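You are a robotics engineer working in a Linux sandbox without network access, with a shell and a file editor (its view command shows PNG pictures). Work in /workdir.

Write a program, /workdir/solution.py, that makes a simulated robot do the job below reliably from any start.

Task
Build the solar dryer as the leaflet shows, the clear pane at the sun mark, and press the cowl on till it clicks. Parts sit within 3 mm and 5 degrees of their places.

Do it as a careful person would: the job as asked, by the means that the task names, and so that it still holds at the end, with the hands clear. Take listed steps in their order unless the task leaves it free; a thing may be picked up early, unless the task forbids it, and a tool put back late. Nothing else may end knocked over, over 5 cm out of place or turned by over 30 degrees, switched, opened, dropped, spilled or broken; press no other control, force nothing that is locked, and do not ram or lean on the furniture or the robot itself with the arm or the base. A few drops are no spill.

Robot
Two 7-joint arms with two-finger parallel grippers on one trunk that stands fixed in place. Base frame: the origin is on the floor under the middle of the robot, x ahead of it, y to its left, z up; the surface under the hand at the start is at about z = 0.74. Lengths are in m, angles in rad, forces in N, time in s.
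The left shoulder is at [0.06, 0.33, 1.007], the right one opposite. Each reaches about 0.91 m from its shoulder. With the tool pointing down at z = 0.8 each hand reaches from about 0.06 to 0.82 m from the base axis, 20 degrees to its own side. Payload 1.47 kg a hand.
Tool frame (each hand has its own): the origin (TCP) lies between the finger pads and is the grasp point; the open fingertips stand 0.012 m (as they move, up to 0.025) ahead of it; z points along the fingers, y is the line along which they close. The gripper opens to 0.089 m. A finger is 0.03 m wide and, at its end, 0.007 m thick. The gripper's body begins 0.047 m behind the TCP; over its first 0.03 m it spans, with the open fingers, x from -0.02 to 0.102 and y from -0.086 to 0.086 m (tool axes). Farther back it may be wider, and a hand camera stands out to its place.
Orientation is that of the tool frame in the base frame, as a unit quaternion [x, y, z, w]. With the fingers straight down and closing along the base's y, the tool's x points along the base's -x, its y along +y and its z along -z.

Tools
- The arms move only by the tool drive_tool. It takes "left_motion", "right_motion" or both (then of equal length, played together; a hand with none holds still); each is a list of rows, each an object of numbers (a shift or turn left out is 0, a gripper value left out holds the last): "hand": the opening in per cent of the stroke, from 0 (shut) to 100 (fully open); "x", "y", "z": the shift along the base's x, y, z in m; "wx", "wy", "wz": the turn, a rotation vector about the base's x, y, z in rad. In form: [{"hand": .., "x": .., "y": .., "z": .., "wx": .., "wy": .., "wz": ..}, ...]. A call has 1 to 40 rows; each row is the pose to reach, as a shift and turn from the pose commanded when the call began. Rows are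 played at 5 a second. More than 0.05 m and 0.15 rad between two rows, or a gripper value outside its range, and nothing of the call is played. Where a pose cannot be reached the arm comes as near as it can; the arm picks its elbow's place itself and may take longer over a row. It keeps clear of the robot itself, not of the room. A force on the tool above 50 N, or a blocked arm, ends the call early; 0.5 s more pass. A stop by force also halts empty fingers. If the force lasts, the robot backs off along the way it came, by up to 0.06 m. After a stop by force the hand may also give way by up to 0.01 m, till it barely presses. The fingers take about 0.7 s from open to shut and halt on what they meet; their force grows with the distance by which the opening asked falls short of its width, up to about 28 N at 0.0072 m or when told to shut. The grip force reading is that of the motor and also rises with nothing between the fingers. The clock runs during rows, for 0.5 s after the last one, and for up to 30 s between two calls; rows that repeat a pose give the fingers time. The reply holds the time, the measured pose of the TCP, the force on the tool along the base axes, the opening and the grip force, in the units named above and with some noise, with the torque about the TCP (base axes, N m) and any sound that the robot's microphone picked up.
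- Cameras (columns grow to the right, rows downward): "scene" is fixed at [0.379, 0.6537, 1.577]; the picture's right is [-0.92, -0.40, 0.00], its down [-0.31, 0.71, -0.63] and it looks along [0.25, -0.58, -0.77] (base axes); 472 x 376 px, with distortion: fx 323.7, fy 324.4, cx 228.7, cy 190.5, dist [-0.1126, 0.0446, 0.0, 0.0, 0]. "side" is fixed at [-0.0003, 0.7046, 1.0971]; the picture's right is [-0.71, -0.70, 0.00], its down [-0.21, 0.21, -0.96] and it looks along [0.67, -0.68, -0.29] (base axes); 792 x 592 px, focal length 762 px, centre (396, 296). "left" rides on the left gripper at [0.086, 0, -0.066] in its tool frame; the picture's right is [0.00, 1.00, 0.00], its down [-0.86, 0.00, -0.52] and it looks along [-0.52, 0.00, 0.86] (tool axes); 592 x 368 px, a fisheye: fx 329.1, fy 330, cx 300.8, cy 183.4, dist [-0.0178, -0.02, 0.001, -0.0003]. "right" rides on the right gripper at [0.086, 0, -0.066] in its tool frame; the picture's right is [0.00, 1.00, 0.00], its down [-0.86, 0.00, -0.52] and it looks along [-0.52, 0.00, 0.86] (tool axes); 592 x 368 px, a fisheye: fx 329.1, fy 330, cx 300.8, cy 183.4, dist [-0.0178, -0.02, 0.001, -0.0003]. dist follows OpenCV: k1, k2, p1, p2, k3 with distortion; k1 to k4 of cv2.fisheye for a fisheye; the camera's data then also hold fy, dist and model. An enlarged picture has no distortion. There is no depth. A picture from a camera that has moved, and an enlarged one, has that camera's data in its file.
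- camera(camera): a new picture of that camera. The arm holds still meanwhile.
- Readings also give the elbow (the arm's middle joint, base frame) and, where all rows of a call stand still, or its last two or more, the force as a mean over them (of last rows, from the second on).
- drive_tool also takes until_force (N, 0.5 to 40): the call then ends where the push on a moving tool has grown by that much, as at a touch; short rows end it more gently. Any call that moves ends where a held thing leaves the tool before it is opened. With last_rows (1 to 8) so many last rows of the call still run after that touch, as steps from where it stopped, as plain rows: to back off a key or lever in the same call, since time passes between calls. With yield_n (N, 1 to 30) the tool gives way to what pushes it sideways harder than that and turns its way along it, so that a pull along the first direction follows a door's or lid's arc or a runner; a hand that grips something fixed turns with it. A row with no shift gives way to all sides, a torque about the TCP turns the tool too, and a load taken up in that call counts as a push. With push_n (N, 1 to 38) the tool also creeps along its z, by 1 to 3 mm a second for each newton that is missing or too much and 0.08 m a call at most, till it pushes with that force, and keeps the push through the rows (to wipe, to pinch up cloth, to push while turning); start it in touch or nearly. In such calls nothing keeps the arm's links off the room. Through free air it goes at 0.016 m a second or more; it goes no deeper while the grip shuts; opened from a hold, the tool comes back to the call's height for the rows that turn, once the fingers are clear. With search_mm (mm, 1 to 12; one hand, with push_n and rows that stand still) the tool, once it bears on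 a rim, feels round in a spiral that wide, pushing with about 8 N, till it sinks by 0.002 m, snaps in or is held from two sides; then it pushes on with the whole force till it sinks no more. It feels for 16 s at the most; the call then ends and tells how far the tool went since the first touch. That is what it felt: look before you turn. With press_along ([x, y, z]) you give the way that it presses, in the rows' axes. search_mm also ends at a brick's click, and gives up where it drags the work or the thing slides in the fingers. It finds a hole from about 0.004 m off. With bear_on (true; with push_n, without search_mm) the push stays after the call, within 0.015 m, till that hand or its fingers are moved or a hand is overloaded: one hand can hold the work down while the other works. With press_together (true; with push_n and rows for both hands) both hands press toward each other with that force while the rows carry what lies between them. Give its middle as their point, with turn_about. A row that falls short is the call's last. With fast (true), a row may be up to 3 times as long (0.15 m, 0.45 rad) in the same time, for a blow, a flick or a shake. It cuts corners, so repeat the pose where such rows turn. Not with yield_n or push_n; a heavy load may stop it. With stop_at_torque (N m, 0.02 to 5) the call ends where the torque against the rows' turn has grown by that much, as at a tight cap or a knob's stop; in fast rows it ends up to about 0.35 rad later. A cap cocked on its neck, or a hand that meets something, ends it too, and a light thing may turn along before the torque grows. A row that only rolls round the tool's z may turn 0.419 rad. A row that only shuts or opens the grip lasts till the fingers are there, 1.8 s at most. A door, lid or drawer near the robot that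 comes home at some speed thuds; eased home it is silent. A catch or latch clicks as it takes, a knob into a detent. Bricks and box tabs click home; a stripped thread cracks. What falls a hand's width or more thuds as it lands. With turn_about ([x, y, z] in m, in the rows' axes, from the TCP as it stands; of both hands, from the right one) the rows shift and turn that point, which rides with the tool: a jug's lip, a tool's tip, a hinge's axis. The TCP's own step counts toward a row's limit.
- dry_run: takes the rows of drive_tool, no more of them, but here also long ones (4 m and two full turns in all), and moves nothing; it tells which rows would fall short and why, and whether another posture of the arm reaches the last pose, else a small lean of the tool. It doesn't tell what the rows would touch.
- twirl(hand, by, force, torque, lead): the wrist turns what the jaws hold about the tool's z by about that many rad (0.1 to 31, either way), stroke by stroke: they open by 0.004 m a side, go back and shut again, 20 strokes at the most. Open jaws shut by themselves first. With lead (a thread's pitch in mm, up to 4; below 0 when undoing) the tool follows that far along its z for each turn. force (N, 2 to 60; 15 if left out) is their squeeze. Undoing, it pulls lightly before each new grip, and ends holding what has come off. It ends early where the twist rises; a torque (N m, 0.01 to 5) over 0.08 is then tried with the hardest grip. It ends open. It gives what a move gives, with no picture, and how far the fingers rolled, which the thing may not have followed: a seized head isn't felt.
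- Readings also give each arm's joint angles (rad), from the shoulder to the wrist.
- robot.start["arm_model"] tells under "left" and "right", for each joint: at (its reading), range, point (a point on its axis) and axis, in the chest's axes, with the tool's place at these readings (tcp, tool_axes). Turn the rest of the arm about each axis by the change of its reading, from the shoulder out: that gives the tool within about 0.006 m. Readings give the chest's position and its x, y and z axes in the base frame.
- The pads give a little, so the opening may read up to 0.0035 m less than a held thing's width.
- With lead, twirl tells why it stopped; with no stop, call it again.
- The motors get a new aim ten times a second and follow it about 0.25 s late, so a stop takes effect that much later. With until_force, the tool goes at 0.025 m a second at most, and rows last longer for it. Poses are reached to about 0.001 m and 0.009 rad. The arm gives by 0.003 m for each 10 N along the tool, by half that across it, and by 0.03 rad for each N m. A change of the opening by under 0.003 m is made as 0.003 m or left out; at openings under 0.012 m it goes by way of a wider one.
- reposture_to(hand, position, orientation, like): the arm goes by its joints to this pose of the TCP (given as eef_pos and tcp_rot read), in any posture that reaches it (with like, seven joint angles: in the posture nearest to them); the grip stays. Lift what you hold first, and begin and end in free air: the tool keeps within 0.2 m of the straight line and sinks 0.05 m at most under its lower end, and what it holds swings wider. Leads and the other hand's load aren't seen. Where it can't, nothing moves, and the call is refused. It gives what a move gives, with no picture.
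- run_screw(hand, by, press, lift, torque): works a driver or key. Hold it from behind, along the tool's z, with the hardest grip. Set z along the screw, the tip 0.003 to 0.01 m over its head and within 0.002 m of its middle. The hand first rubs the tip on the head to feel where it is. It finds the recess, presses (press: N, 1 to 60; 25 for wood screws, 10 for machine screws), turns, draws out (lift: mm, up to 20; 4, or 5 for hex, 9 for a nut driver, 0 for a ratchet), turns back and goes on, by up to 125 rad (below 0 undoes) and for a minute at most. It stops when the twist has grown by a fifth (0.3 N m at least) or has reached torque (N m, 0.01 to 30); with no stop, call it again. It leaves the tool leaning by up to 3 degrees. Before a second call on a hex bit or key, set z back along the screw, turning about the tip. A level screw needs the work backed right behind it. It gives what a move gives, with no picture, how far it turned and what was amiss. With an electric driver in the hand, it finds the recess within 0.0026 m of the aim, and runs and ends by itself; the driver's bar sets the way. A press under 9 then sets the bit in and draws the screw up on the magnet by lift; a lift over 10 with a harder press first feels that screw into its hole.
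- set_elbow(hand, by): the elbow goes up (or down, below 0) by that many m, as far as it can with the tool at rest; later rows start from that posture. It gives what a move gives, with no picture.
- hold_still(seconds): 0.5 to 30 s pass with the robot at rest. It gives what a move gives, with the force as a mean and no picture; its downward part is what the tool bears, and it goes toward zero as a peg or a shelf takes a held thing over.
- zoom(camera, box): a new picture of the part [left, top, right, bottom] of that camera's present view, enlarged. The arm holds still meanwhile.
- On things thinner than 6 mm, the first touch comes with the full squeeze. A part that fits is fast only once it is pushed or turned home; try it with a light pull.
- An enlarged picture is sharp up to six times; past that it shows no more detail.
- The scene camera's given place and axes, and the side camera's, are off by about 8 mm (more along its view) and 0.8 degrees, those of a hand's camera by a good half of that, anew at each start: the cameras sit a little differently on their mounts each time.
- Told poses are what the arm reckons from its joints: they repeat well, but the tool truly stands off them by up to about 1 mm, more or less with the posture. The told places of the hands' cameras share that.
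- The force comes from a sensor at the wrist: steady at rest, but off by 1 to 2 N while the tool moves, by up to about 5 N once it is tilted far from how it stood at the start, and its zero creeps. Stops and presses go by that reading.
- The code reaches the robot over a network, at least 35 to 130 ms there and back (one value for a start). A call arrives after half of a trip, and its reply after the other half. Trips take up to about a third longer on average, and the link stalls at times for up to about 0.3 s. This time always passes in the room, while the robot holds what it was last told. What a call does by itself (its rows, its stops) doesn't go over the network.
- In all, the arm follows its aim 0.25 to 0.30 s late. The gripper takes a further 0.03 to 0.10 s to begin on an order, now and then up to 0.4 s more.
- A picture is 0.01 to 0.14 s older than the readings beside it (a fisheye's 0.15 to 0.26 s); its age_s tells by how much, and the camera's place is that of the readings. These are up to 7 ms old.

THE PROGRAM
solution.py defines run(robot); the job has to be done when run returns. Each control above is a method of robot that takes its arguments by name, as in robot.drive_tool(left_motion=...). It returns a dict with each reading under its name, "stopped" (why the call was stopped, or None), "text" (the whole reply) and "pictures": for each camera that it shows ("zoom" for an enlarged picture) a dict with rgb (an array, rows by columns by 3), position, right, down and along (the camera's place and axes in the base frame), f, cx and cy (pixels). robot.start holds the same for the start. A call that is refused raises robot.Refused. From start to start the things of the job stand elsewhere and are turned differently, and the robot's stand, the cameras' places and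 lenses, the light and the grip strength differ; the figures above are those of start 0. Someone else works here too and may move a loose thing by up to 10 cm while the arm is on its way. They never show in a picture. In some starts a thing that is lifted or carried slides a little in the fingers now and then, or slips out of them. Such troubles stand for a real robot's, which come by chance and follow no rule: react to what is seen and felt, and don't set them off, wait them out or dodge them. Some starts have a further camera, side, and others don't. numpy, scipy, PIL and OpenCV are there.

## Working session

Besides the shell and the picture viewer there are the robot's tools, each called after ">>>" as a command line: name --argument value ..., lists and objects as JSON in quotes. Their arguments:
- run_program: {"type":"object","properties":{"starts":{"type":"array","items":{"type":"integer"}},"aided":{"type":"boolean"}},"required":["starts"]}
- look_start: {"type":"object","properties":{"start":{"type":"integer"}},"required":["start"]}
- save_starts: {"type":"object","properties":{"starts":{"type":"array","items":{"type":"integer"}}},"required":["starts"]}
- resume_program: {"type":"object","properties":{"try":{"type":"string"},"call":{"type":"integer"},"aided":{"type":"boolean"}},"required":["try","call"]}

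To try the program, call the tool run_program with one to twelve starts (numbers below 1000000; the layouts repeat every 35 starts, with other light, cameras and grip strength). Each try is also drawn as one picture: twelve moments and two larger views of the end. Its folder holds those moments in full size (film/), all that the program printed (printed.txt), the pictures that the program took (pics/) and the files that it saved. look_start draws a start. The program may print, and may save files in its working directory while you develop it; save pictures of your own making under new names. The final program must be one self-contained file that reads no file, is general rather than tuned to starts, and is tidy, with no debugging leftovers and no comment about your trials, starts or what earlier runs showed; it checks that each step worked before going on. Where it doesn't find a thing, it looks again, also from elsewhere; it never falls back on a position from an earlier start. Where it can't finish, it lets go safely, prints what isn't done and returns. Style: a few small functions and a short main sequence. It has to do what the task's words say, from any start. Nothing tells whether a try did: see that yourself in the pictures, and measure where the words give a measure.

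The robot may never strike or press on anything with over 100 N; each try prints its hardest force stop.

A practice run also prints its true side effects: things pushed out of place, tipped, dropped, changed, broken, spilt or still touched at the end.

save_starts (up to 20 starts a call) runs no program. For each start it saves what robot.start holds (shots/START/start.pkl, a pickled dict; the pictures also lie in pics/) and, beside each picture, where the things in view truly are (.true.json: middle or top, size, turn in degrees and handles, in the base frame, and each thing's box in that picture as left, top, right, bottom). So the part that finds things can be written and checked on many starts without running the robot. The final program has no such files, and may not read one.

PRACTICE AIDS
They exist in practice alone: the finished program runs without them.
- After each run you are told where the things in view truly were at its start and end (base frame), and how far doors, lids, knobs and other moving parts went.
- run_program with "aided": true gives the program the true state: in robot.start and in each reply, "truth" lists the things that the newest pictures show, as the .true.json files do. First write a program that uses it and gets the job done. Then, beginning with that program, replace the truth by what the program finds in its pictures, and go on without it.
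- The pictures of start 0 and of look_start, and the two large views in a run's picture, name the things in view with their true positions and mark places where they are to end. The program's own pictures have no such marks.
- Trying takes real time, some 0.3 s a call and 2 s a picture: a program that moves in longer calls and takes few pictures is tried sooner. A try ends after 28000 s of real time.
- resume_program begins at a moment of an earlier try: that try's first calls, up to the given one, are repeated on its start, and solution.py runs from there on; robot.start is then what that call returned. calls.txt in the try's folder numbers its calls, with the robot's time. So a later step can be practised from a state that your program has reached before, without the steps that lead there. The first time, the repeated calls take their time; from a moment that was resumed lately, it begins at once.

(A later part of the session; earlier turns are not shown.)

```bash
cd /workdir && wc -l src/*.py && cat src/1_core.py src/2_parts.py
```

```text
   143 src/1_core.py
   267 src/2_parts.py
   122 src/3_vision.py
   107 src/4_search.py
   195 src/5_arm.py
   193 src/6_bench.py
   168 src/6_fallen.py
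   356 src/7_plan.py
   633 src/8_steps.py
  2184 total
"""Builds the solar dryer in the order of its leaflet, guided by the two hand cameras and by touch."""
import contextlib
import functools
import itertools
import time
from types import SimpleNamespace

import cv2
import numpy as np
from scipy.ndimage import map_coordinates
from scipy.optimize import least_squares
from scipy.spatial import ConvexHull
from scipy.spatial.transform import Rotation

TABLE = 0.74
MM = 0.001
STROKE = 0.089
UP = np.array([0.0, 0.0, 1.0])


class Trouble(Exception):
    """A step did not work."""


# ---------------------------------------------------------------- poses (4 x 4 matrices)

def pose(p=(0, 0, 0), w=(0, 0, 0)):
    T = np.eye(4)
    T[:3, :3] = cv2.Rodrigues(np.array(w, float))[0]
    T[:3, 3] = p
    return T


def flat(x=0.0, y=0.0, z=0.0, yaw=0.0):
    return pose((x, y, z), (0, 0, np.radians(yaw)))


def tool(p, heading, tilt):
    """Fingers down, tilted toward the heading (degrees), with the camera on the upper side."""
    return flat(*p, heading) @ pose(w=(0, -np.radians(tilt), 0)) @ np.diag([1.0, -1, -1, 1])


def shifted(T, d):
    return pose(d) @ T


def raised(T, by):
    return shifted(T, UP * by)


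def backed(T, by):
    """A tool pose taken back from a grip: as steeply upward as the fingers can slide off."""
    way = UP - T[:3, 1] * T[2, 1]
    return shifted(T, by * way / np.linalg.norm(way))


def inv(T):
    return np.linalg.inv(T)


def apply(T, points):
    return np.asarray(points, float) @ T[:3, :3].T + T[:3, 3]


def turn_between(A, B):
    return Rotation.from_matrix(B[:3, :3] @ A[:3, :3].T).as_rotvec()


def turned(point, degrees):
    """A turn by this rotation vector about the point."""
    return pose(point, np.radians(degrees)) @ pose(-np.array(point))


def between(A, B, part):
    T = pose(w=turn_between(A, B) * part) @ A
    T[:3, 3] = A[:3, 3] + (B[:3, 3] - A[:3, 3]) * part
    return T


def angle(A, B):
    return np.degrees(np.linalg.norm(turn_between(A, B)))


def yaw_of(T):
    return np.degrees(np.arctan2(T[1, 0], T[0, 0]))


def heading_of(T):
    """The yaw that a tool has when it is swung down the shortest way."""
    return np.degrees(np.arctan2(T[1, 0] + T[0, 1], T[0, 0] - T[1, 1]))


def lean_of(T):
    return np.degrees(np.arccos(np.clip(T[2, 2], -1, 1)))


def distance(A, B):
    return np.linalg.norm(A[:3, 3] - B[:3, 3])


def wrapped(degrees, period=360):
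    return (degrees + period / 2) % period - period / 2


# ---------------------------------------------------------------- pictures

class View:
    """A hand camera's picture, with the lens and the place that it was taken from."""

    def __init__(self, picture, arm):
        self.lens, self.arm = picture, arm
        self.image = np.asarray(picture["rgb"], np.float32)
        self.told = pose(picture["position"])
        axes = np.array([picture["right"], picture["down"], picture["along"]]).T
        self.told[:3, :3] = Rotation.from_matrix(axes).as_matrix()
        self.hands = []

    @property
    def eye(self):
        return self.told @ self.arm.eye_error

    def project(self, points, eye=None):
        eye, lens = self.eye if eye is None else eye, self.lens
        c = (points - eye[:3, 3]) @ eye[:3, :3]
        xy = c[..., :2] / np.maximum(c[..., 2:], 1e-3)
        if lens.get("model") == "fisheye":
            r = np.linalg.norm(xy, axis=-1, keepdims=True) + 1e-9
            a = np.minimum(np.arctan(r), 1.3)
            xy = xy / r * a * np.polyval([*lens["dist"][3::-1], 1], a * a)
        return xy * [lens["f"], lens.get("fy", lens["f"])] + [lens["cx"] - 0.5, lens["cy"] - 0.5]

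    def inside(self, uv, border=3):
        return ((uv > border) & (uv < np.array(self.image.shape[1::-1]) - 1 - border)).all(-1)

    def paint(self, canvas, points, value):
        """Fills what a convex body covers in the picture."""
        if apply(inv(self.eye), points)[:, 2].min() > 0.01:
            cv2.fillConvexPoly(canvas, cv2.convexHull(self.project(points).astype(np.int32)), value)

    def sample(self, uv, image=None):
        uv = uv.astype(np.float32)
        return cv2.remap(self.image if image is None else image, uv[..., 0], uv[..., 1], cv2.INTER_LINEAR,
                         borderMode=cv2.BORDER_REPLICATE)


# ---------------------------------------------------------------- shapes (given in mm, kept in m)

def span(size):
    return (-size, size) if np.isscalar(size) else size


def box(x, y, z):
    return np.array(list(itertools.product(span(x), span(y), span(z))), float)


def drum(radius, z, x=0, y=0):
    return np.vstack([ring(radius, level, x, y, 12)[:, :3] for level in z])


def line(a, b, pitch=5):
    """Points along an edge, each with the edge's direction."""
    a, b = np.array(a, float), np.array(b, float)
    length = np.linalg.norm(b - a)
    count = int(np.clip(length / pitch, 2, 16))
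    parts = (np.arange(count)[:, None] + 0.75) / (count + 0.5)
    return np.hstack([a + (b - a) * parts, np.tile((b - a) / length, (count, 1))])


def path(corners, z, pitch=5):
    return np.vstack([line((*a, z), (*b, z), pitch) for a, b in zip(corners, corners[1:])])


def outline(x, y, z):
    (x0, x1), (y0, y1) = span(x), span(y)
    return path([(x0, y0), (x1, y0), (x1, y1), (x0, y1), (x0, y0)], z)


def uprights(x, y, z):
    return np.vstack([line((a, b, z[0]), (a, b, z[1])) for a in span(x) for b in span(y)])


def wire(x, y, z):
    return np.vstack([outline(x, y, z[0]), outline(x, y, z[1]), uprights(x, y, z)])


def ring(radius, z, x=0, y=0, count=32, arc=(0, 360)):
    a = np.radians(np.linspace(*arc, count, endpoint=False))
    return np.c_[x + radius * np.cos(a), y + radius * np.sin(a), z + 0 * a, -np.sin(a), np.cos(a), 0 * a]


def patch(x, y, z, count=4):
    return np.array(list(itertools.product(np.linspace(*span(x), count), np.linspace(*span(y), count), [z])))


class Solid:
    """A convex body: its tint, the planes that bound it and points along its edges."""

    def __init__(self, corners, tint):
        corners, self.tint = np.asarray(corners) * MM, tint
        hull = ConvexHull(corners)
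        self.planes, self.area = np.unique(hull.equations.round(6), axis=0), hull.area
        pairs = {tuple(sorted(pair)) for face in hull.simplices for pair in itertools.combinations(face, 2)}
        self.points = np.unique(np.vstack([
            np.linspace(corners[a], corners[b], 2 + int(np.linalg.norm(corners[a] - corners[b]) / 0.01))
            for a, b in pairs]).round(6), axis=0)

    def heights(self, points):
        return points @ self.planes[:, :3].T + self.planes[:, 3]

    def hides(self, points, eye, grown):
        a, b = self.heights(points) - grown, self.heights(eye) - grown
        part = a / (a - b + 1e-12)
        enters, leaves = np.where(a > 0, part, 0).max(1), np.where(b > 0, part, 1).min(1)
        return (enters < leaves) & ~((a > 0) & (b > 0)).any(1)


class Shape:
    """A kind of thing: its solids (the first `clear` hide nothing), edges, round walls and patches of colour.

    It is the same in `ways` turns about its upright (0: in all); in `alike` turns only its marks tell them apart.
    The tints are those of the first solid and of the others."""

    def __init__(self, name, solids, edges=(), drums=(), colours=(), tints=("plain",), ways=1, alike=1, marks=(),
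                 clear=0):
        self.name, self.drums, self.ways, self.alike = name, np.array(drums, float) * MM, ways, alike
        self.tints, self.solids = tints, [Solid(corners, tints[-1 if k else 0]) for k, corners in enumerate(solids)]
        self.opaque, self.middle = self.solids[clear:], np.mean(solids[0], axis=0) * MM
        self.points = np.vstack([solid.points for solid in self.solids])
        self.corners = box(*zip(self.points.min(0), self.points.max(0)))
        self.height, self.radius = self.points[:, 2].max(), np.linalg.norm(self.points, axis=1).max()
        self.bulk = np.mean(solids[clear], axis=0) * MM
        self.extent = np.linalg.norm(self.points - self.bulk, axis=1).max()
        self.edges = np.vstack([np.zeros((0, 6)), *edges, *marks]) * [MM, MM, MM, 1, 1, 1]
        self.colours = [(colour, points[:, :3] * MM) for colour, points in colours]
        self.marks = Shape(name, solids, marks) if marks else None

    def edges_from(self, eye):
        """The edges, with the outlines that the round walls have for this eye."""
        edges = [self.edges]
        for (radius, *heights), sign in itertools.product(self.drums, (1, -1)):
            a = np.arctan2(eye[1], eye[0]) + sign * np.arccos(min(1, radius / np.hypot(*eye[:2])))
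            edges.append(line(*[(radius * np.cos(a), radius * np.sin(a), z) for z in heights], 0.002))
        return np.vstack(edges)


CORNERS = [(-85, -65), (85, -65), (85, 65), (-85, 65)]
SUN, DIAL_HOLE = (0, -79), (60, -30)
SOCKETS = [((x - 12.55, x + 12.55), (y - 12.55, y + 12.55)) for x, y in CORNERS]
BASE = Shape(
    "base", [box(110, 90, (0, 22)), box(70, 58, (21, 22.3)), box(51, 29.6, (22, 26))],
    [wire(110, 90, (0, 22)), outline(70, 58, 22.6), *[outline(x, y, 22) for x, y in SOCKETS]],
    tints=("wood", "plain"), alike=2, marks=[ring(5.5, 22.2, *SUN, 24)],
    colours=[("wood", outline(103, 84, 22)), ("wood", outline(78, 66, 22)), ("dark", outline(63, 51, 22)),
             ("dark", patch(40, 30, 22)), ("!wood", outline(120, 100, 22))])
STONE = Shape(
    "stone", [box(44.7, 23.8, (0.8, 21.2))], [wire(44.7, 23.8, (0.8, 21.2))], ways=2,
    colours=[("speckled", patch(41, 20, 22, 5)), ("!speckled", outline(53, 32, 22))])
GROOVES = [line((x, y, 20), (x, y, 154), 12) for x, y in ((12, -2.8), (12, 2.8), (-2.8, 12), (2.8, 12))]
NOTCH = [(12, -2.8), (6, -2.8), (6, 2.8), (12, 2.8)]
POST = Shape(
    "post", [box(12, 12, (0, 154)), drum(3.6, (154, 166))],
    [path([(12, -2.8), (12, -12), (-12, -12), (-12, 12), (-2.8, 12)], 154), path([(12, 2.8), (12, 12), (2.8, 12)], 154),
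     uprights(12, 12, (0, 154)), outline(12, 12, 0), *GROOVES], [(3.9, 154, 163)],
    tints=("wood",), alike=4, marks=[path(NOTCH, 154, 1.3), path([(y, x) for x, y in NOTCH], 154, 1.3)],
    colours=[("wood", patch(7, 7, 154, 3)), ("wood", patch(7, 7, 84, 3))])
RUNNERS = (43.5, 88)
WALL = Shape(
    "runner wall", [box(58, 2, (0, 136)), *[box(51, (2, 22), (z - 7.5, z)) for z in RUNNERS],
                    *[box(51, (2, 11.7), (z, z + 8)) for z in RUNNERS]],
    [wire(58, 2, (0, 136)), *[line((-42, y, z + dz), (42, y, z + dz), 10) for z in RUNNERS
                              for y, dz in ((22, 0), (22, -7.5), (11.7, 0), (11.7, 8), (2, 8), (2, -7.5))],
     *[line((x, 2, z + dz), (x, 22, z + dz)) for x in (-51, 51) for z in RUNNERS for dz in (0, -7.5)]],
    colours=[("white", line((-52, 0, 136), (52, 0, 136)))], tints=("plain", "wood"))
PANEL = Shape(
    "black panel", [box(78, 2, (0, 136))], [wire(78, 2, (0, 136))], ways=2,
    colours=[("dark", line((-72, 0, 130), (72, 0, 130)))])
PANE = Shape(
    "clear pane", [box(78, 2, (0, 136)), box(72, 2.3, (122, 136))],
    [wire(72, 2.3, (122, 136)), wire(78, 2, (0, 136))[::2],
     *[line((x, y, 122), (x, y, 136), 1.2) for x in (-72, 72) for y in (-2.3, 2.3)],
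     *[line((x, -2.3, 136), (x, 2.3, 136), 0.6) for x in (-72, 72)]], ways=2, clear=1,
    colours=[("yellow", line((-68, 0, 130), (68, 0, 130)))], tints=("yellow",))
SIEVE = Shape(
    "sieve", [box(71.7, 56.2, (0, 3)), *[box(71.7, y, (0, 18)) for y in ((-56.2, -46.2), (46.2, 56.2))],
              *[box(x, 56.2, (0, 18)) for x in ((-71.7, -61.7), (61.7, 71.7))]],
    [wire(71.7, 56.2, (0, 18)), outline(61.7, 46.2, 18)], ways=2, tints=("plain", "wood"),
    colours=[("wood", outline(66.7, 51.2, 18)), ("grey", outline(50, 35, 18)), ("green", outline(84, 68, 18))])
ROOF = Shape(
    "roof", [box(110, 90, (0, 6)), drum(23, (6, 26))],
    [wire(110, 90, (0, 6)), ring(22.4, 26), ring(18.5, 26), *[ring(5.3, 6, x, y, 12) for x, y in CORNERS]],
    [(23, 6, 26)],
    [("red", outline(103, 83, 6)), ("red", outline(45, 45, 6)), ("!red", outline(118, 98, 6)),
     ("!red", ring(20, 26))], tints=("red", "plain"), alike=2, marks=[ring(8, 6.3, *DIAL_HOLE, 24)])
PIPE = Shape(
    "pipe", [drum(17, (0, 70))], [ring(17, 0), ring(17, 70), ring(13.5, 70)], [(17, 0, 70)], ways=0,
    colours=[*[("black", ring(11, z, count=8)) for z in (10, 40, 70)], ("green", ring(27, 70)), ("green", ring(27, 10))])
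COWL = Shape(
    "cowl", [np.vstack([drum(25, (22.5, 30.5)), [0, 0, 41]]), drum(21, (0, 22.5))],
    [ring(25, 30.5, count=64), ring(25, 22.5), ring(21, 0), ring(18, 0)], [(25, 22.5, 30.5), (21, 0, 11)], ways=0,
    colours=[("grey", ring(8, 36)), ("grey", ring(21, 31)), ("!grey", ring(31, 28))])
THERMOMETER = Shape(
    "thermometer", [np.vstack([drum(19, (28, 39.3)), drum(16.8, [41])]), drum(2.5, (0, 28))],
    [ring(16.8, 41), ring(2, 41, count=8), ring(19, 39.3), ring(19, 28.5)], [(19, 28.5, 39.3), (2.2, 4, 28), (2.2, 5, 27)],
    [("white", ring(6.5, 41)), ("!green", ring(15, 41)), ("!grey", ring(23.5, 39)), ("green", ring(28, 30))],
    alike=72, marks=[*[ring(radius, 41, arc=(-25, 210)) for radius in (10.7, 14)],
                     *[line(*[ring(r, 41, arc=(a, a))[0, :3] for r in (11, 13.7)], 0.6) for a in (-30, 50, 130, 210)]])
ROUND = (PIPE, COWL, THERMOMETER)
STAND = Shape(
    "stand", [box(105, 25, (0, 18))], [wire(105, 25, (0, 18))], tints=("wood",),
    colours=[("wood", outline(99, 19, 18)), ("green", outline(118, 38, 18))])
RACK = Shape(
    "rack", [box(54, 96, (0, 22))], [wire(54, 96, (0, 22))], tints=("wood",),
    colours=[("wood", patch(46, 88, 22, 6)), ("!wood", outline(66, 122, 22))])
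STAND_SLOTS = [(POST, flat(x * MM, 0, 0.006)) for x in (-82.5, -27.5, 27.5, 82.5)]
RACK_SLOTS = [(shape, flat(0, y * MM, 0.006, yaw) @ pose(w=(np.radians(lean), 0, 0))) for shape, y, yaw, lean in (
    (WALL, -71.3, 180, -3.5), (PANE, -24, 0, 1.4), (PANEL, 24, 0, 1.4), (WALL, 71.3, 0, -3.5))]


@functools.cache
def hand_shape(width):
    """The gripper at this opening, in its tool frame; its camera is left out of what hides things."""
    half = width / MM / 2
    tip = fingertip(width) / MM
    solids = [box((30, 110), 20, (-98, -62)), np.vstack([box(24, 52, (-46, -45)), box(38, 52, (-155, -90))]),
              box((-58, -33), 18, (-119, -80)), drum(42, (-270, -155))]
    for sign in ([1, 1, 1], [1, -1, 1]):
        solids += [box(16, (half, half + 7), (tip - 10, tip)) * sign,
                   box(16, (half, half + 14), (tip - 42, tip - 10)) * sign,
                   np.vstack([box(12, (half, half + 20), (tip - 42, tip - 38)),
                              box(12, (20, 58 + 0.65 * half), (tip - 95, tip - 64))]) * sign]
    return Shape("hand", solids, clear=1)


def fingertip(width):
    """How far the fingertips stand ahead of the TCP."""
    return np.sqrt(0.055 ** 2 - (width / 2 - 0.0085) ** 2) - 0.0288


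class Thing:
    """A shape at a pose. It goes along with its carrier, if it has one."""

    def __init__(self, shape, local=None, carrier=None, origin=None):
        self.shape, self.carrier, self.local = shape, carrier, np.eye(4) if local is None else local
        self.origin = origin
        self.seat = self.grip = self.width = self.last_seen = None

    @property
    def pose(self):
        return self.carrier.pose @ self.local if self.carrier else self.local

    @pose.setter
    def pose(self, T):
        self.local = inv(self.carrier.pose) @ T if self.carrier else T

    @property
    def corners(self):
        return apply(self.pose, self.shape.corners)

    @property
    def middle(self):
        return apply(self.pose, self.shape.middle)

    @property
    def stands(self):
        """Whether it is upright on the table."""
        return lean_of(self.pose) < 3 and abs(self.pose[2, 3] - TABLE) < 0.003

    @property
    def lost(self):
        return self.pose[2, 3] < TABLE / 2

    def forget(self):
        self.last_seen = self.last_seen if self.lost else self.pose
        self.carrier, self.local = None, np.eye(4)

    def attach(self, carrier):
        T, self.carrier = self.pose, carrier
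        self.pose = T

    @property
    def root(self):
        return self.carrier.root if self.carrier else self

    def rides_on(self, other):
        return self is other or bool(self.carrier and self.carrier.rides_on(other))

    def hides(self, points, eye, grown):
        back = inv(self.pose)
        points, eye = apply(back, points), apply(back, eye)
        return np.any([solid.hides(points, eye, grown) for solid in self.shape.opaque], axis=0)

    def covers(self, points, margin):
        """Which of these points lie over or under the thing."""
        xy, corners = apply(inv(self.pose), points)[..., :2], self.shape.corners[:, :2]
        return ((xy > corners[0] - margin) & (xy < corners[-1] + margin)).all(-1)

    def gap_to(self, points, far=0.05):
        """About how near the nearest of these points is, up to `far`."""
        points, corners = apply(inv(self.pose), points), self.shape.corners
        points = points[((points > corners[0] - far) & (points < corners[-1] + far)).all(1)]
        return min(solid.heights(points).max(1).min(initial=far) for solid in self.shape.solids)

    def gap(self, other):
        if self.shape.radius + other.shape.radius + 0.05 < distance(self.pose, other.pose):
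            return 0.05
        return min(a.gap_to(apply(b.pose, b.shape.points)) for a, b in ((self, other), (other, self)))


def hand_at(T, width):
    return Thing(hand_shape(round(np.clip(width, 0, STROKE), 3)), T)
```

```bash
cd /workdir && cat src/7_plan.py
```

```text
# ---------------------------------------------------------------- choosing grips and ways

def pinch(width, play, T, cost):
    """A grip on a part of this width (mm), with the ends of the pads at T in the part's frame."""
    T = T @ flat(z=0.008 - fingertip(width * MM))
    return SimpleNamespace(width=width * MM, opening=(width + play) * MM, cost=cost, pose=T, held=T)


def from_above(width, tip, play, spots, best_tilt=15, leeway=50, frame=np.eye(4)):
    """Grips at these (x, y, heading), with the fingertips down at the height `tip` (mm)."""
    grips = []
    for (x, y, heading), tilt in itertools.product(spots, (0, 10, 18, 26, 34, 42, 50)):
        z = tip + 16 * np.sin(np.radians(tilt)) + 8 * np.cos(np.radians(tilt))
        T = frame @ tool(np.array([x, y, z]) * MM, heading, tilt)
        grips.append(pinch(width, play, T, ((tilt - best_tilt) / leeway) ** 2))
    return grips


def from_aside(width, z, step, tilts, cost=0.0, reach=20):
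    """Grips from the side or from below, with the camera either way. The fingertips reach so far past the axis."""
    grips = []
    for heading, tilt, roll in itertools.product(range(0, 360, step), tilts, (0, 180)):
        back = max(0, 8 * np.sin(np.radians(tilt)) + 16 * abs(np.cos(np.radians(tilt))) - reach)
        grips.append(pinch(width, 20, flat(yaw=heading) @ tool((-back * MM, 0, z * MM), 0, tilt) @ flat(yaw=roll), cost))
    return grips


def around(step, ahead=0):
    return [(*flat(yaw=heading)[:2, 0] * ahead, heading) for heading in range(0, 360, step)]


def by_edges(shape, skews):
    """Grips on a slab's faces, over each of its edges. With a skew the slab only falls into line as it is lifted."""
    frame, half_length, half_width, thickness = SLABS[shape]
    inward, grips = pose(w=np.radians(120) / np.sqrt(3) * np.ones(3)), []
    for side, end, roll, skew in itertools.product(range(4), (0, 1, -1), (0, 180), np.radians(skews)):
        out, along = (half_width, half_length) if side % 2 else (half_length, half_width)
        if shape is not WALL or end or side % 2:
            depth = 13 if skew else 25
            gap = (thickness + depth * abs(np.sin(skew))) / np.cos(skew)
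            edge = frame @ flat(yaw=90 * side) @ flat(-out * MM, end * (along - 17) * MM) @ inward @ flat(yaw=roll)
            grip = pinch(thickness, gap - thickness + (7 if skew else 20), edge @ flat(z=(depth - 8) * MM),
                         0.2 * abs(end) + 0.8 * bool(skew))
            if skew:
                grip.pose = edge @ flat(z=depth * MM / 2) @ pose(w=(skew, 0, 0)) @ flat(
                    z=depth * MM / 2 - fingertip(grip.opening))
            grips.append(grip)
    return grips


UPRIGHT = pose((0, 0, 0.068), (np.pi / 2, 0, 0))
SLABS = {WALL: (UPRIGHT, 58, 68, 4), PANEL: (UPRIGHT, 78, 68, 4), PANE: (UPRIGHT, 78, 68, 4.3),
         SIEVE: (flat(z=0.009), 71.7, 56.2, 18), ROOF: (flat(z=0.003), 110, 90, 6), STONE: (flat(z=0.011), 45, 24, 22)}
GRIPS = {
    BASE: from_above(59.2, 22.6, 9, around(180), best_tilt=0, leeway=10), STONE: from_above(48, 6, 20, around(180)),
    POST: from_above(24, 116, 14, around(90)), PANE: from_above(4.6, 110, 22, around(180)),
    WALL: from_above(4, 104, 22, around(180)), PANEL: from_above(4, 104, 22, around(180)),
    SIEVE: from_above(10, 5, 18, [(x * turn, y, 90 - 90 * turn) for y in (-51.2, 51.2) for turn in (1, -1)
                                  for x in (0, 15)]),
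    ROOF: from_above(46, 8, 20, around(15)), PIPE: from_above(34, 32, 20, around(18)),
    COWL: from_above(50, 10, 20, around(18)), THERMOMETER: from_above(38, 29.5, 20, around(15, 5))}
SPARE_GRIPS = {
    STONE: from_above(48, 6, 20, [(x, 0, heading) for x in (-25, 25) for heading in (0, 180)]),
    POST: [grip for z, cost, steepest in ((70, 0, 45), (35, 0.2, 45), (125, 0.6, 45), (10, 0.7, 60), (144, 0.9, 60))
           for grip in from_aside(24, z, 90, range(90 - steepest, 91 + steepest, 15), cost, 10)],
    WALL: [grip for z in RUNNERS for grip in from_above(
        7.5, 13, 14, [(x, 0, heading) for x in (0, -33, 33) for heading in (0, 180)],
        frame=pose((0, 0, (z - 3.5) * MM), (-np.pi / 2, 0, 0)))],
    SIEVE: from_above(10, 5, 18, [(x, 0, heading) for x in (-66.7, 66.7) for heading in (90, 270)]),
    PIPE: from_aside(34, 12, 18, (45, 60, 75, 90, 110, 135), 0, 15) + from_aside(34, 58, 18, (45, 70, 90, 110), 0.6, 15)
    + [pinch(70, 18, flat(z=0.035, yaw=yaw) @ pose(w=(np.pi / 2, 0, 0)) @ flat(z=-0.002, yaw=roll), 1)
       for yaw in range(0, 360, 15) for roll in (0, 180)],
    COWL: from_aside(42, 4, 18, (90, 115, 140, 165)),
    THERMOMETER: from_aside(5, 6, 18, (90, 120, 145, 170)) + from_aside(38, 34.5, 18, (70, 90), 0.4)}
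SPARE_GRIPS |= {shape: SPARE_GRIPS.get(shape, []) + by_edges(shape, [0]) for shape in SLABS}
SCOOPS = {shape: by_edges(shape, (20, -20, 38, -38)) for shape in SLABS}


class Seat:
    """Where a part belongs: its pose on a carrier, how deep it goes in, and the parts that guide it."""

    def __init__(self, name, shape, carrier, local, depth=0, guides=(), way=None):
        self.name, self.shape, self.carrier, self.local = name, shape, carrier, local
        self.depth, self.guides, self.part, self.done = depth * MM, guides, None, False
        self.way = [UP * (self.depth + 0.015)] if way is None else way

    @property
    def pose(self):
        return self.carrier.pose @ self.local if self.carrier else self.local

    def turns(self):
        """The turns that the part may have, each with a cost. A dial that is turned aside still does its job."""
        if self.shape is THERMOMETER:
            return [(flat(yaw=yaw), 1.5 * bool(yaw) + abs(yaw) / 180) for yaw in range(-160, 181, 20)]
        ways = self.shape.ways or 18
        return [(flat(yaw=360 * k / ways), 0) for k in range(ways)]

    def stations(self, turn):
        """The part's poses on its way in, the seated one last."""
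        return [self.pose @ flat(*offset) @ turn for offset in [*self.way, (0, 0, 0)]]


def plans_for(arm, thing, grip, seat):
    """The plans to take a thing with this grip, unless a hand has it, and to bring it to the seat, if there is one.

    Each lists the poses and openings that the hand goes through, with the carrier that it may come close to there."""
    pick, cost, taking = thing.pose @ grip.pose, grip.cost, []
    if not isinstance(thing.carrier, Arm):
        lift = 0.03 if thing.shape is BASE else 0.05 if thing.shape is STONE else max(0.1, thing.shape.height)
        elsewhere = np.linalg.norm((arm.pose - pick)[:2, 3]) > 0.1 or angle(arm.pose, pick) > 13
        cost += arm.strain(pick, raised(pick, lift)) + 0.15 * elsewhere
        way_down = [pick, backed(pick, 0.03), *[raised(backed(pick, 0.06), by) for by in np.arange(0, 0.13, 0.025)]]
        taking = [(T, grip.opening, thing.carrier) for T in way_down if T[2, 3] < max(0.96, pick[2, 3] + 0.11)]
    if seat is None:
        yield SimpleNamespace(arm=arm, thing=thing, grip=grip, seat=None, poses=taking,
                              cost=cost + bool(taking) * (2 - lean_of(pick) / 90) ** 2)
    for turn, extra in seat.turns() if seat and cost < np.inf else []:
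        first, *_, put = [T @ grip.pose for T in seat.stations(turn)]
        putting = [(put, grip.width + 0.012), (raised(first, 0.05), grip.width), (first, grip.width)]
        turning = bool(taking) * abs(arm.wrist_yaw(put) - arm.wrist_yaw(pick)) / 900
        yield SimpleNamespace(arm=arm, thing=thing, grip=grip, seat=seat, turn=turn,
                              poses=taking + [(T, width, seat.carrier) for T, width in putting],
                              cost=cost + extra + turning + arm.strain(put, first, raised(first, 0.03)))


def crowding(bench, plan, ignore=()):
    """The cost of the tight places in a plan; infinite if the hand or the arm would touch something."""
    arm, other, cost = plan.arm, bench.other(plan.arm), 0.0
    parked = other.limbs(other.posture(other.home))
    for T, width, carrier in plan.poses:
        gap = min(bench.gap(arm.hand(T, width), [plan.thing, carrier, *ignore]),
                  bench.arm_gap(arm, arm.posture(T), parked) if arm.posture(T) is not None else 0.05)
        if gap < 0.001:
            return np.inf
        cost = max(cost, ramp(gap, 0.012, 0.0))
    return cost


def cheapest(plans, further_cost, limit=4):
    """The plan that costs least, or None. The further cost is only worked out for those that may win."""
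    best = None
    for plan in sorted(plans, key=lambda plan: plan.cost):
        if plan.cost >= limit:
            break
        plan.cost += further_cost(plan)
        if plan.cost < limit:
            best, limit = plan, plan.cost
    return best


def present_grip(thing):
    return SimpleNamespace(**vars(thing.grip) | {"pose": inv(thing.local)})


def choose(bench, things, seat, ignore=()):
    """The best plan to bring one of these things to the seat or, with no seat, to get hold of it in any way."""
    plans = []
    for thing in things:
        grips = GRIPS[thing.shape] + ([] if seat else SPARE_GRIPS.get(thing.shape, []) + SCOOPS.get(thing.shape, []))
        holds = itertools.product(bench.arms, grips)
        if thing.carrier in bench.arms:
            holds = [(thing.carrier, present_grip(thing))]
        plans += [plan for arm, grip in holds for plan in plans_for(arm, thing, grip, seat)]
    return cheapest(plans, lambda plan: crowding(bench, plan, ignore))


def leave_room(*grips):
    """Whether two hands can hold a part at once with these grips, and can come and go."""
    def gap(*backs):
        return Thing.gap(*[hand_at(grip.pose @ flat(z=-back), grip.opening) for grip, back in zip(grips, backs)])

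    return grips[0].pose[:3, 2] @ grips[1].pose[:3, 2] < 0.35 and min(gap(0, 0), gap(0.03, 0), gap(0, 0.03)) > 0.006


def meeting_cost(plan, point):
    """Finds how the held thing is best turned at this point for the plan's hand to take it over."""
    thing, taker, giver = plan.thing, plan.arm, plan.thing.carrier
    held, taken = inv(thing.local), plan.grip.pose
    if not leave_room(present_grip(thing), plan.grip):
        return np.inf
    across = Rotation.align_vectors([0, taker.sign, 0], (held - taken)[:3, 2])[0].as_rotvec()
    options = [(np.inf, None)]
    for roll in np.radians(range(0, 360, 30)):
        T = pose(point, (0, roll, 0)) @ pose(w=across) @ pose(-thing.shape.middle)
        if max((T @ held)[2, 2], (T @ taken)[2, 2]) < 0.15:
            options.append((giver.strain(T @ held) + taker.strain(T @ taken, T @ taken @ flat(z=-0.09)), T))
    cost, plan.place = min(options, key=lambda each: each[0])
    return cost


def choose_meeting(bench, thing, seat):
    """The best plan for the other hand to take the held thing over.

    Its grip serves the seat or, failing that, lets the first hand take the thing back with a grip that does."""
    giver, others = thing.carrier, [other for other in bench.things if other is not thing]
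    point = (bench.base.pose[0, 3], 0, max(other.corners[:, 2].max() for other in others) + 0.16)

    def plans(arm, grips, goal):
        return [plan for grip in grips.get(thing.shape, []) for plan in plans_for(arm, thing, grip, goal)]

    @functools.cache
    def wanted():
        serving = sorted(plans(giver, GRIPS, seat), key=lambda plan: plan.cost)
        return list(itertools.islice((plan.grip for plan in serving if plan.cost < 2 and crowding(bench, plan) < 1), 4))

    def further_cost(plan):
        cost = meeting_cost(plan, point) + crowding(bench, plan)
        goes_on = plan.seat or cost > 3 or not wanted() or any(leave_room(plan.grip, grip) for grip in wanted())
        return cost + 1.5 * (not goes_on)

    for grips, goal in ((GRIPS, seat), (SPARE_GRIPS, None), (GRIPS, None)):
        best = cheapest(plans(bench.other(giver), grips, goal), further_cost, 3)
        if best:
            return best
    raise Trouble(f"the {thing.shape.name} cannot be handed over")


def touches(thing):
    """Poses of the shut hand with its fingertips on top of a lying thing, each with a cost."""
    shape, poses = thing.shape, []
    for way in [(0, 0, 0), *np.eye(3), *-np.eye(3)]:
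        spot = apply(thing.pose, shape.middle + 0.35 * np.ptp(shape.solids[0].points, axis=0) * way)
        plumb = [np.r_[spot[:2], z] for z in np.arange(thing.corners[:, 2].max(), TABLE, -0.002)]
        top = next((point for point in plumb if thing.gap_to([point]) < 0.001), None)
        if top is not None and abs(thing.pose[2, :3] @ way) < 0.5:
            poses += [(tool(top, heading, tilt) @ flat(0.014 * bool(tilt), 0, -fingertip(0)), np.any(way) + tilt / 100)
                      for heading in range(0, 360, 20) for tilt in (0, 20, 40, 55)]
    return poses


def choose_stroke(bench, thing):
    """The shortest stroke by which a fingertip can drag a lying thing to where it can be gripped, or None."""
    play, starts = min(0.004, bench.gap(thing, [thing]) - 0.002), touches(thing)
    for length, heading in itertools.product((0.05, 0.09, 0.14, 0.2, 0.28), range(0, 360, 20)):
        steps = np.linspace(0, flat(yaw=heading)[:3, 0] * length, 2 + int(length / 0.025))
        ghosts = [Thing(thing.shape, shifted(thing.pose, step)) for step in steps[1:]]
        if not (bench.table[bench.atlas.cells(ghosts[-1].middle + box(0.025, 0.025, 0))].all()
                and all(bench.gap(ghost, [thing]) > play for ghost in ghosts) and choose(bench, ghosts[-1:], None, [thing])):
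            continue
        plans = [SimpleNamespace(arm=arm, thing=thing, start=T, shift=steps[-1], poses=[
            (shifted(T, step), 0, None) for step in [*steps, *[end + UP * z for end in steps[[0, -1]]
                                                               for z in np.arange(0.03, 0.2, 0.03)]]],
            cost=cost + arm.strain(T, raised(T, 0.1), shifted(T, steps[-1]))) for T, cost in starts for arm in bench.arms]
        best = cheapest(plans, lambda plan: crowding(bench, plan))
        if best:
            return best
    return None


def lifted(arm, T, z):
    """T raised toward the height z as far as the arm reaches."""
    poses = [raised(T, by) for by in np.linspace(max(0, z - T[2, 3]), 0, 6)]
    return next((P for P in poses if arm.posture(P) is not None), T)


def roomiest(ways, room, enough):
    """The first of the ways that has room enough, or else the one with the most."""
    tried = []
    for way in ways:
        tried.append((room(way), way))
        if tried[-1][0] >= enough:
            break
    return max(tried, key=lambda each: each[0])[1]


def fly(bench, arm, goal, width=STROKE):
    """Takes the hand to the goal, over whatever is in the way, and opens it if it is empty."""
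    def room(way):
        postures = [arm.posture(T) for T in way]
        if bench.heights is None or any(q is None for q in postures):
            return 0.0
        return min(min(bench.gap(arm.hand(arm.forward(q)[0], width)), bench.arm_gap(arm, q))
                   for q in np.linspace(*postures, 14))

    ways = ((lifted(arm, arm.aim, z), lifted(arm, goal, z)) for z in np.arange(0.98, 1.23, 0.04)
            if z > 1.13 or not bench.held(arm))
    start, end = roomiest(ways, room, 0.04)
    if distance(start, arm.aim) > 0.002:
        arm.move(start)
    if abs(arm.width - width) > 0.01 and not bench.held(arm):
        arm.move(width=width, rest=2)
    if not (arm.swing(end) and (distance(end, goal) < 0.001 or arm.move(goal))):
        raise Trouble(f"the {arm.side} arm did not get through")


def park(bench, arm):
    if distance(arm.aim, arm.home) > 0.01:
        fly(bench, arm, arm.home)


def route(arm, start, end, bend):
    """Tool poses along a way with one bend in its middle, turned the way round that the wrist can follow."""
    yaw = arm.wrist_yaw(end) - arm.wrist_yaw(start)
    count = int(max((distance(start, end) + 2 * np.linalg.norm(bend)) / 0.05, abs(yaw) / 14)) + 1
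    poses = []
    for part in np.linspace(0, 1, 2 * count + 1):
        T = flat(yaw=yaw * part) @ between(start, flat(yaw=-yaw) @ end, part)
        T[:3, 3] = start[:3, 3] + (end[:3, 3] - start[:3, 3]) * part + np.r_[bend, 0] * (1 - abs(2 * part - 1))
        poses.append(T)
    return poses


def stairs(poses, floors):
    """The corners of a way along these poses that steps up, and then down, to stay over their floors."""
    floors = np.maximum(floors[:-1], floors[1:])
    floors = np.minimum(np.maximum.accumulate(floors), np.maximum.accumulate(floors[::-1])[::-1])
    levels = floors.copy()
    for z in sorted(floors, reverse=True):
        levels[(levels <= z) & (levels > z - 0.045) & (z in levels)] = z
    runs = itertools.groupby(range(len(levels)), lambda k: (levels[k], 2 * k < len(levels)))
    return [raised(T, z - T[2, 3]) for (z, _), run in runs for run in [list(run)]
            for T in [*poses[run[0]:run[-1] + 1:12], poses[run[-1] + 1]]]


def carrying_way(bench, arm, thing, goal):
    """Tool poses that lead to above the goal, and keep the held thing well over the table but as low as can be."""
    heights, inland = bench.relief([thing]), cv2.erode(bench.table.astype(np.uint8), np.ones((41, 41)))
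    body = np.vstack([apply(thing.local, thing.shape.points), arm.hand().shape.points])
    sag, options = 0.04 if thing.shape is SIEVE else 0.028, []
    for bend in itertools.product(np.linspace(-0.18, 0.18, 7), repeat=2):
        poses = route(arm, arm.aim, goal, bend)
        points, places = np.array([apply(T, body) for T in poses]), np.array(poses)[:, :3, 3]
        floors = places[:, 2] + (TABLE + heights[bench.atlas.cells(points)] + sag - points[..., 2]).max(1)
        floors[-1] = max(floors[-1], goal[2, 3])
        exposure = floors - floors.min() + 0.08 + 0.2 * (1 - inland[bench.atlas.cells(places)])
        options.append((exposure.mean() * np.linalg.norm(np.diff(places, axis=0), axis=1).sum(), poses, floors))

    def room(way):
        postures = [arm.posture(between(A, B, part)) for A, B in zip(way, way[1:]) for part in (0, 0.3, 0.7, 1)]
        return min(0.0 if q is None else bench.arm_gap(arm, q) for q in postures) - 0.001 * sum(q is None for q in postures)

    options.sort(key=lambda each: each[0])
    return roomiest((stairs(poses, np.maximum(floors, floors.min() + more))
                     for more in (0, 0.05, 0.1, 0.17) for _, poses, floors in options[:6]), room, 0.01)


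def lookouts(bench, plan):
    """Poses, the best first, from which the idle hand sees the held part at its seat and is not in the way."""
    worker, thing, arm = plan.arm, plan.thing, bench.other(plan.arm)
    way = [T @ inv(thing.local) for T in plan.seat.stations(plan.turn)]
    way = [between(a, b, part) for a, b in zip(way, [*way[1:], raised(way[-1], 0.12)]) for part in (0, 0.5, 1)]
    hands = [worker.hand(T, STROKE) for T in way]
    limbs = np.vstack([worker.limbs(q) for q in [worker.joints, *map(worker.posture, way)] if q is not None])
    middle, options = (thing.corners.mean(0) + bench.base.pose[:3, 3] + UP * 0.06) / 2, []
    for azimuth, polar, under in itertools.product(range(0, 360, 20), (30, 42, 54), (False, True)):
        toward = flat(yaw=azimuth)[:3, :3] @ [np.sin(np.radians(polar)), 0, np.cos(np.radians(polar))]
        T = tool((0, 0, 0), azimuth, 25 - polar) if under else tool((0, 0, 0), azimuth + 180, polar + 25)
        T[:3, 3] = middle + 0.34 * toward - T[:3, :3] @ arm.mount[:3, 3]
        cost, hand, q = arm.strain(T) + 1.5 * (1 - abs(toward @ worker.pose[:3, 1])), arm.hand(T), arm.posture(T)
        if cost < 3 and min(bench.arm_gap(arm, q, limbs), bench.gap(hand), *map(hand.gap, hands)) > 0.04:
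            in_sight = [len(edges_in_sight([thing], scene, (T @ arm.mount)[:3, 3])[0])
                        for scene in ([*bench.things, worker.hand()], [])]
            options.append((cost + 2 * (1 - in_sight[0] / in_sight[1]), T))
    return [T for _, T in sorted(options, key=lambda each: each[0])]
```

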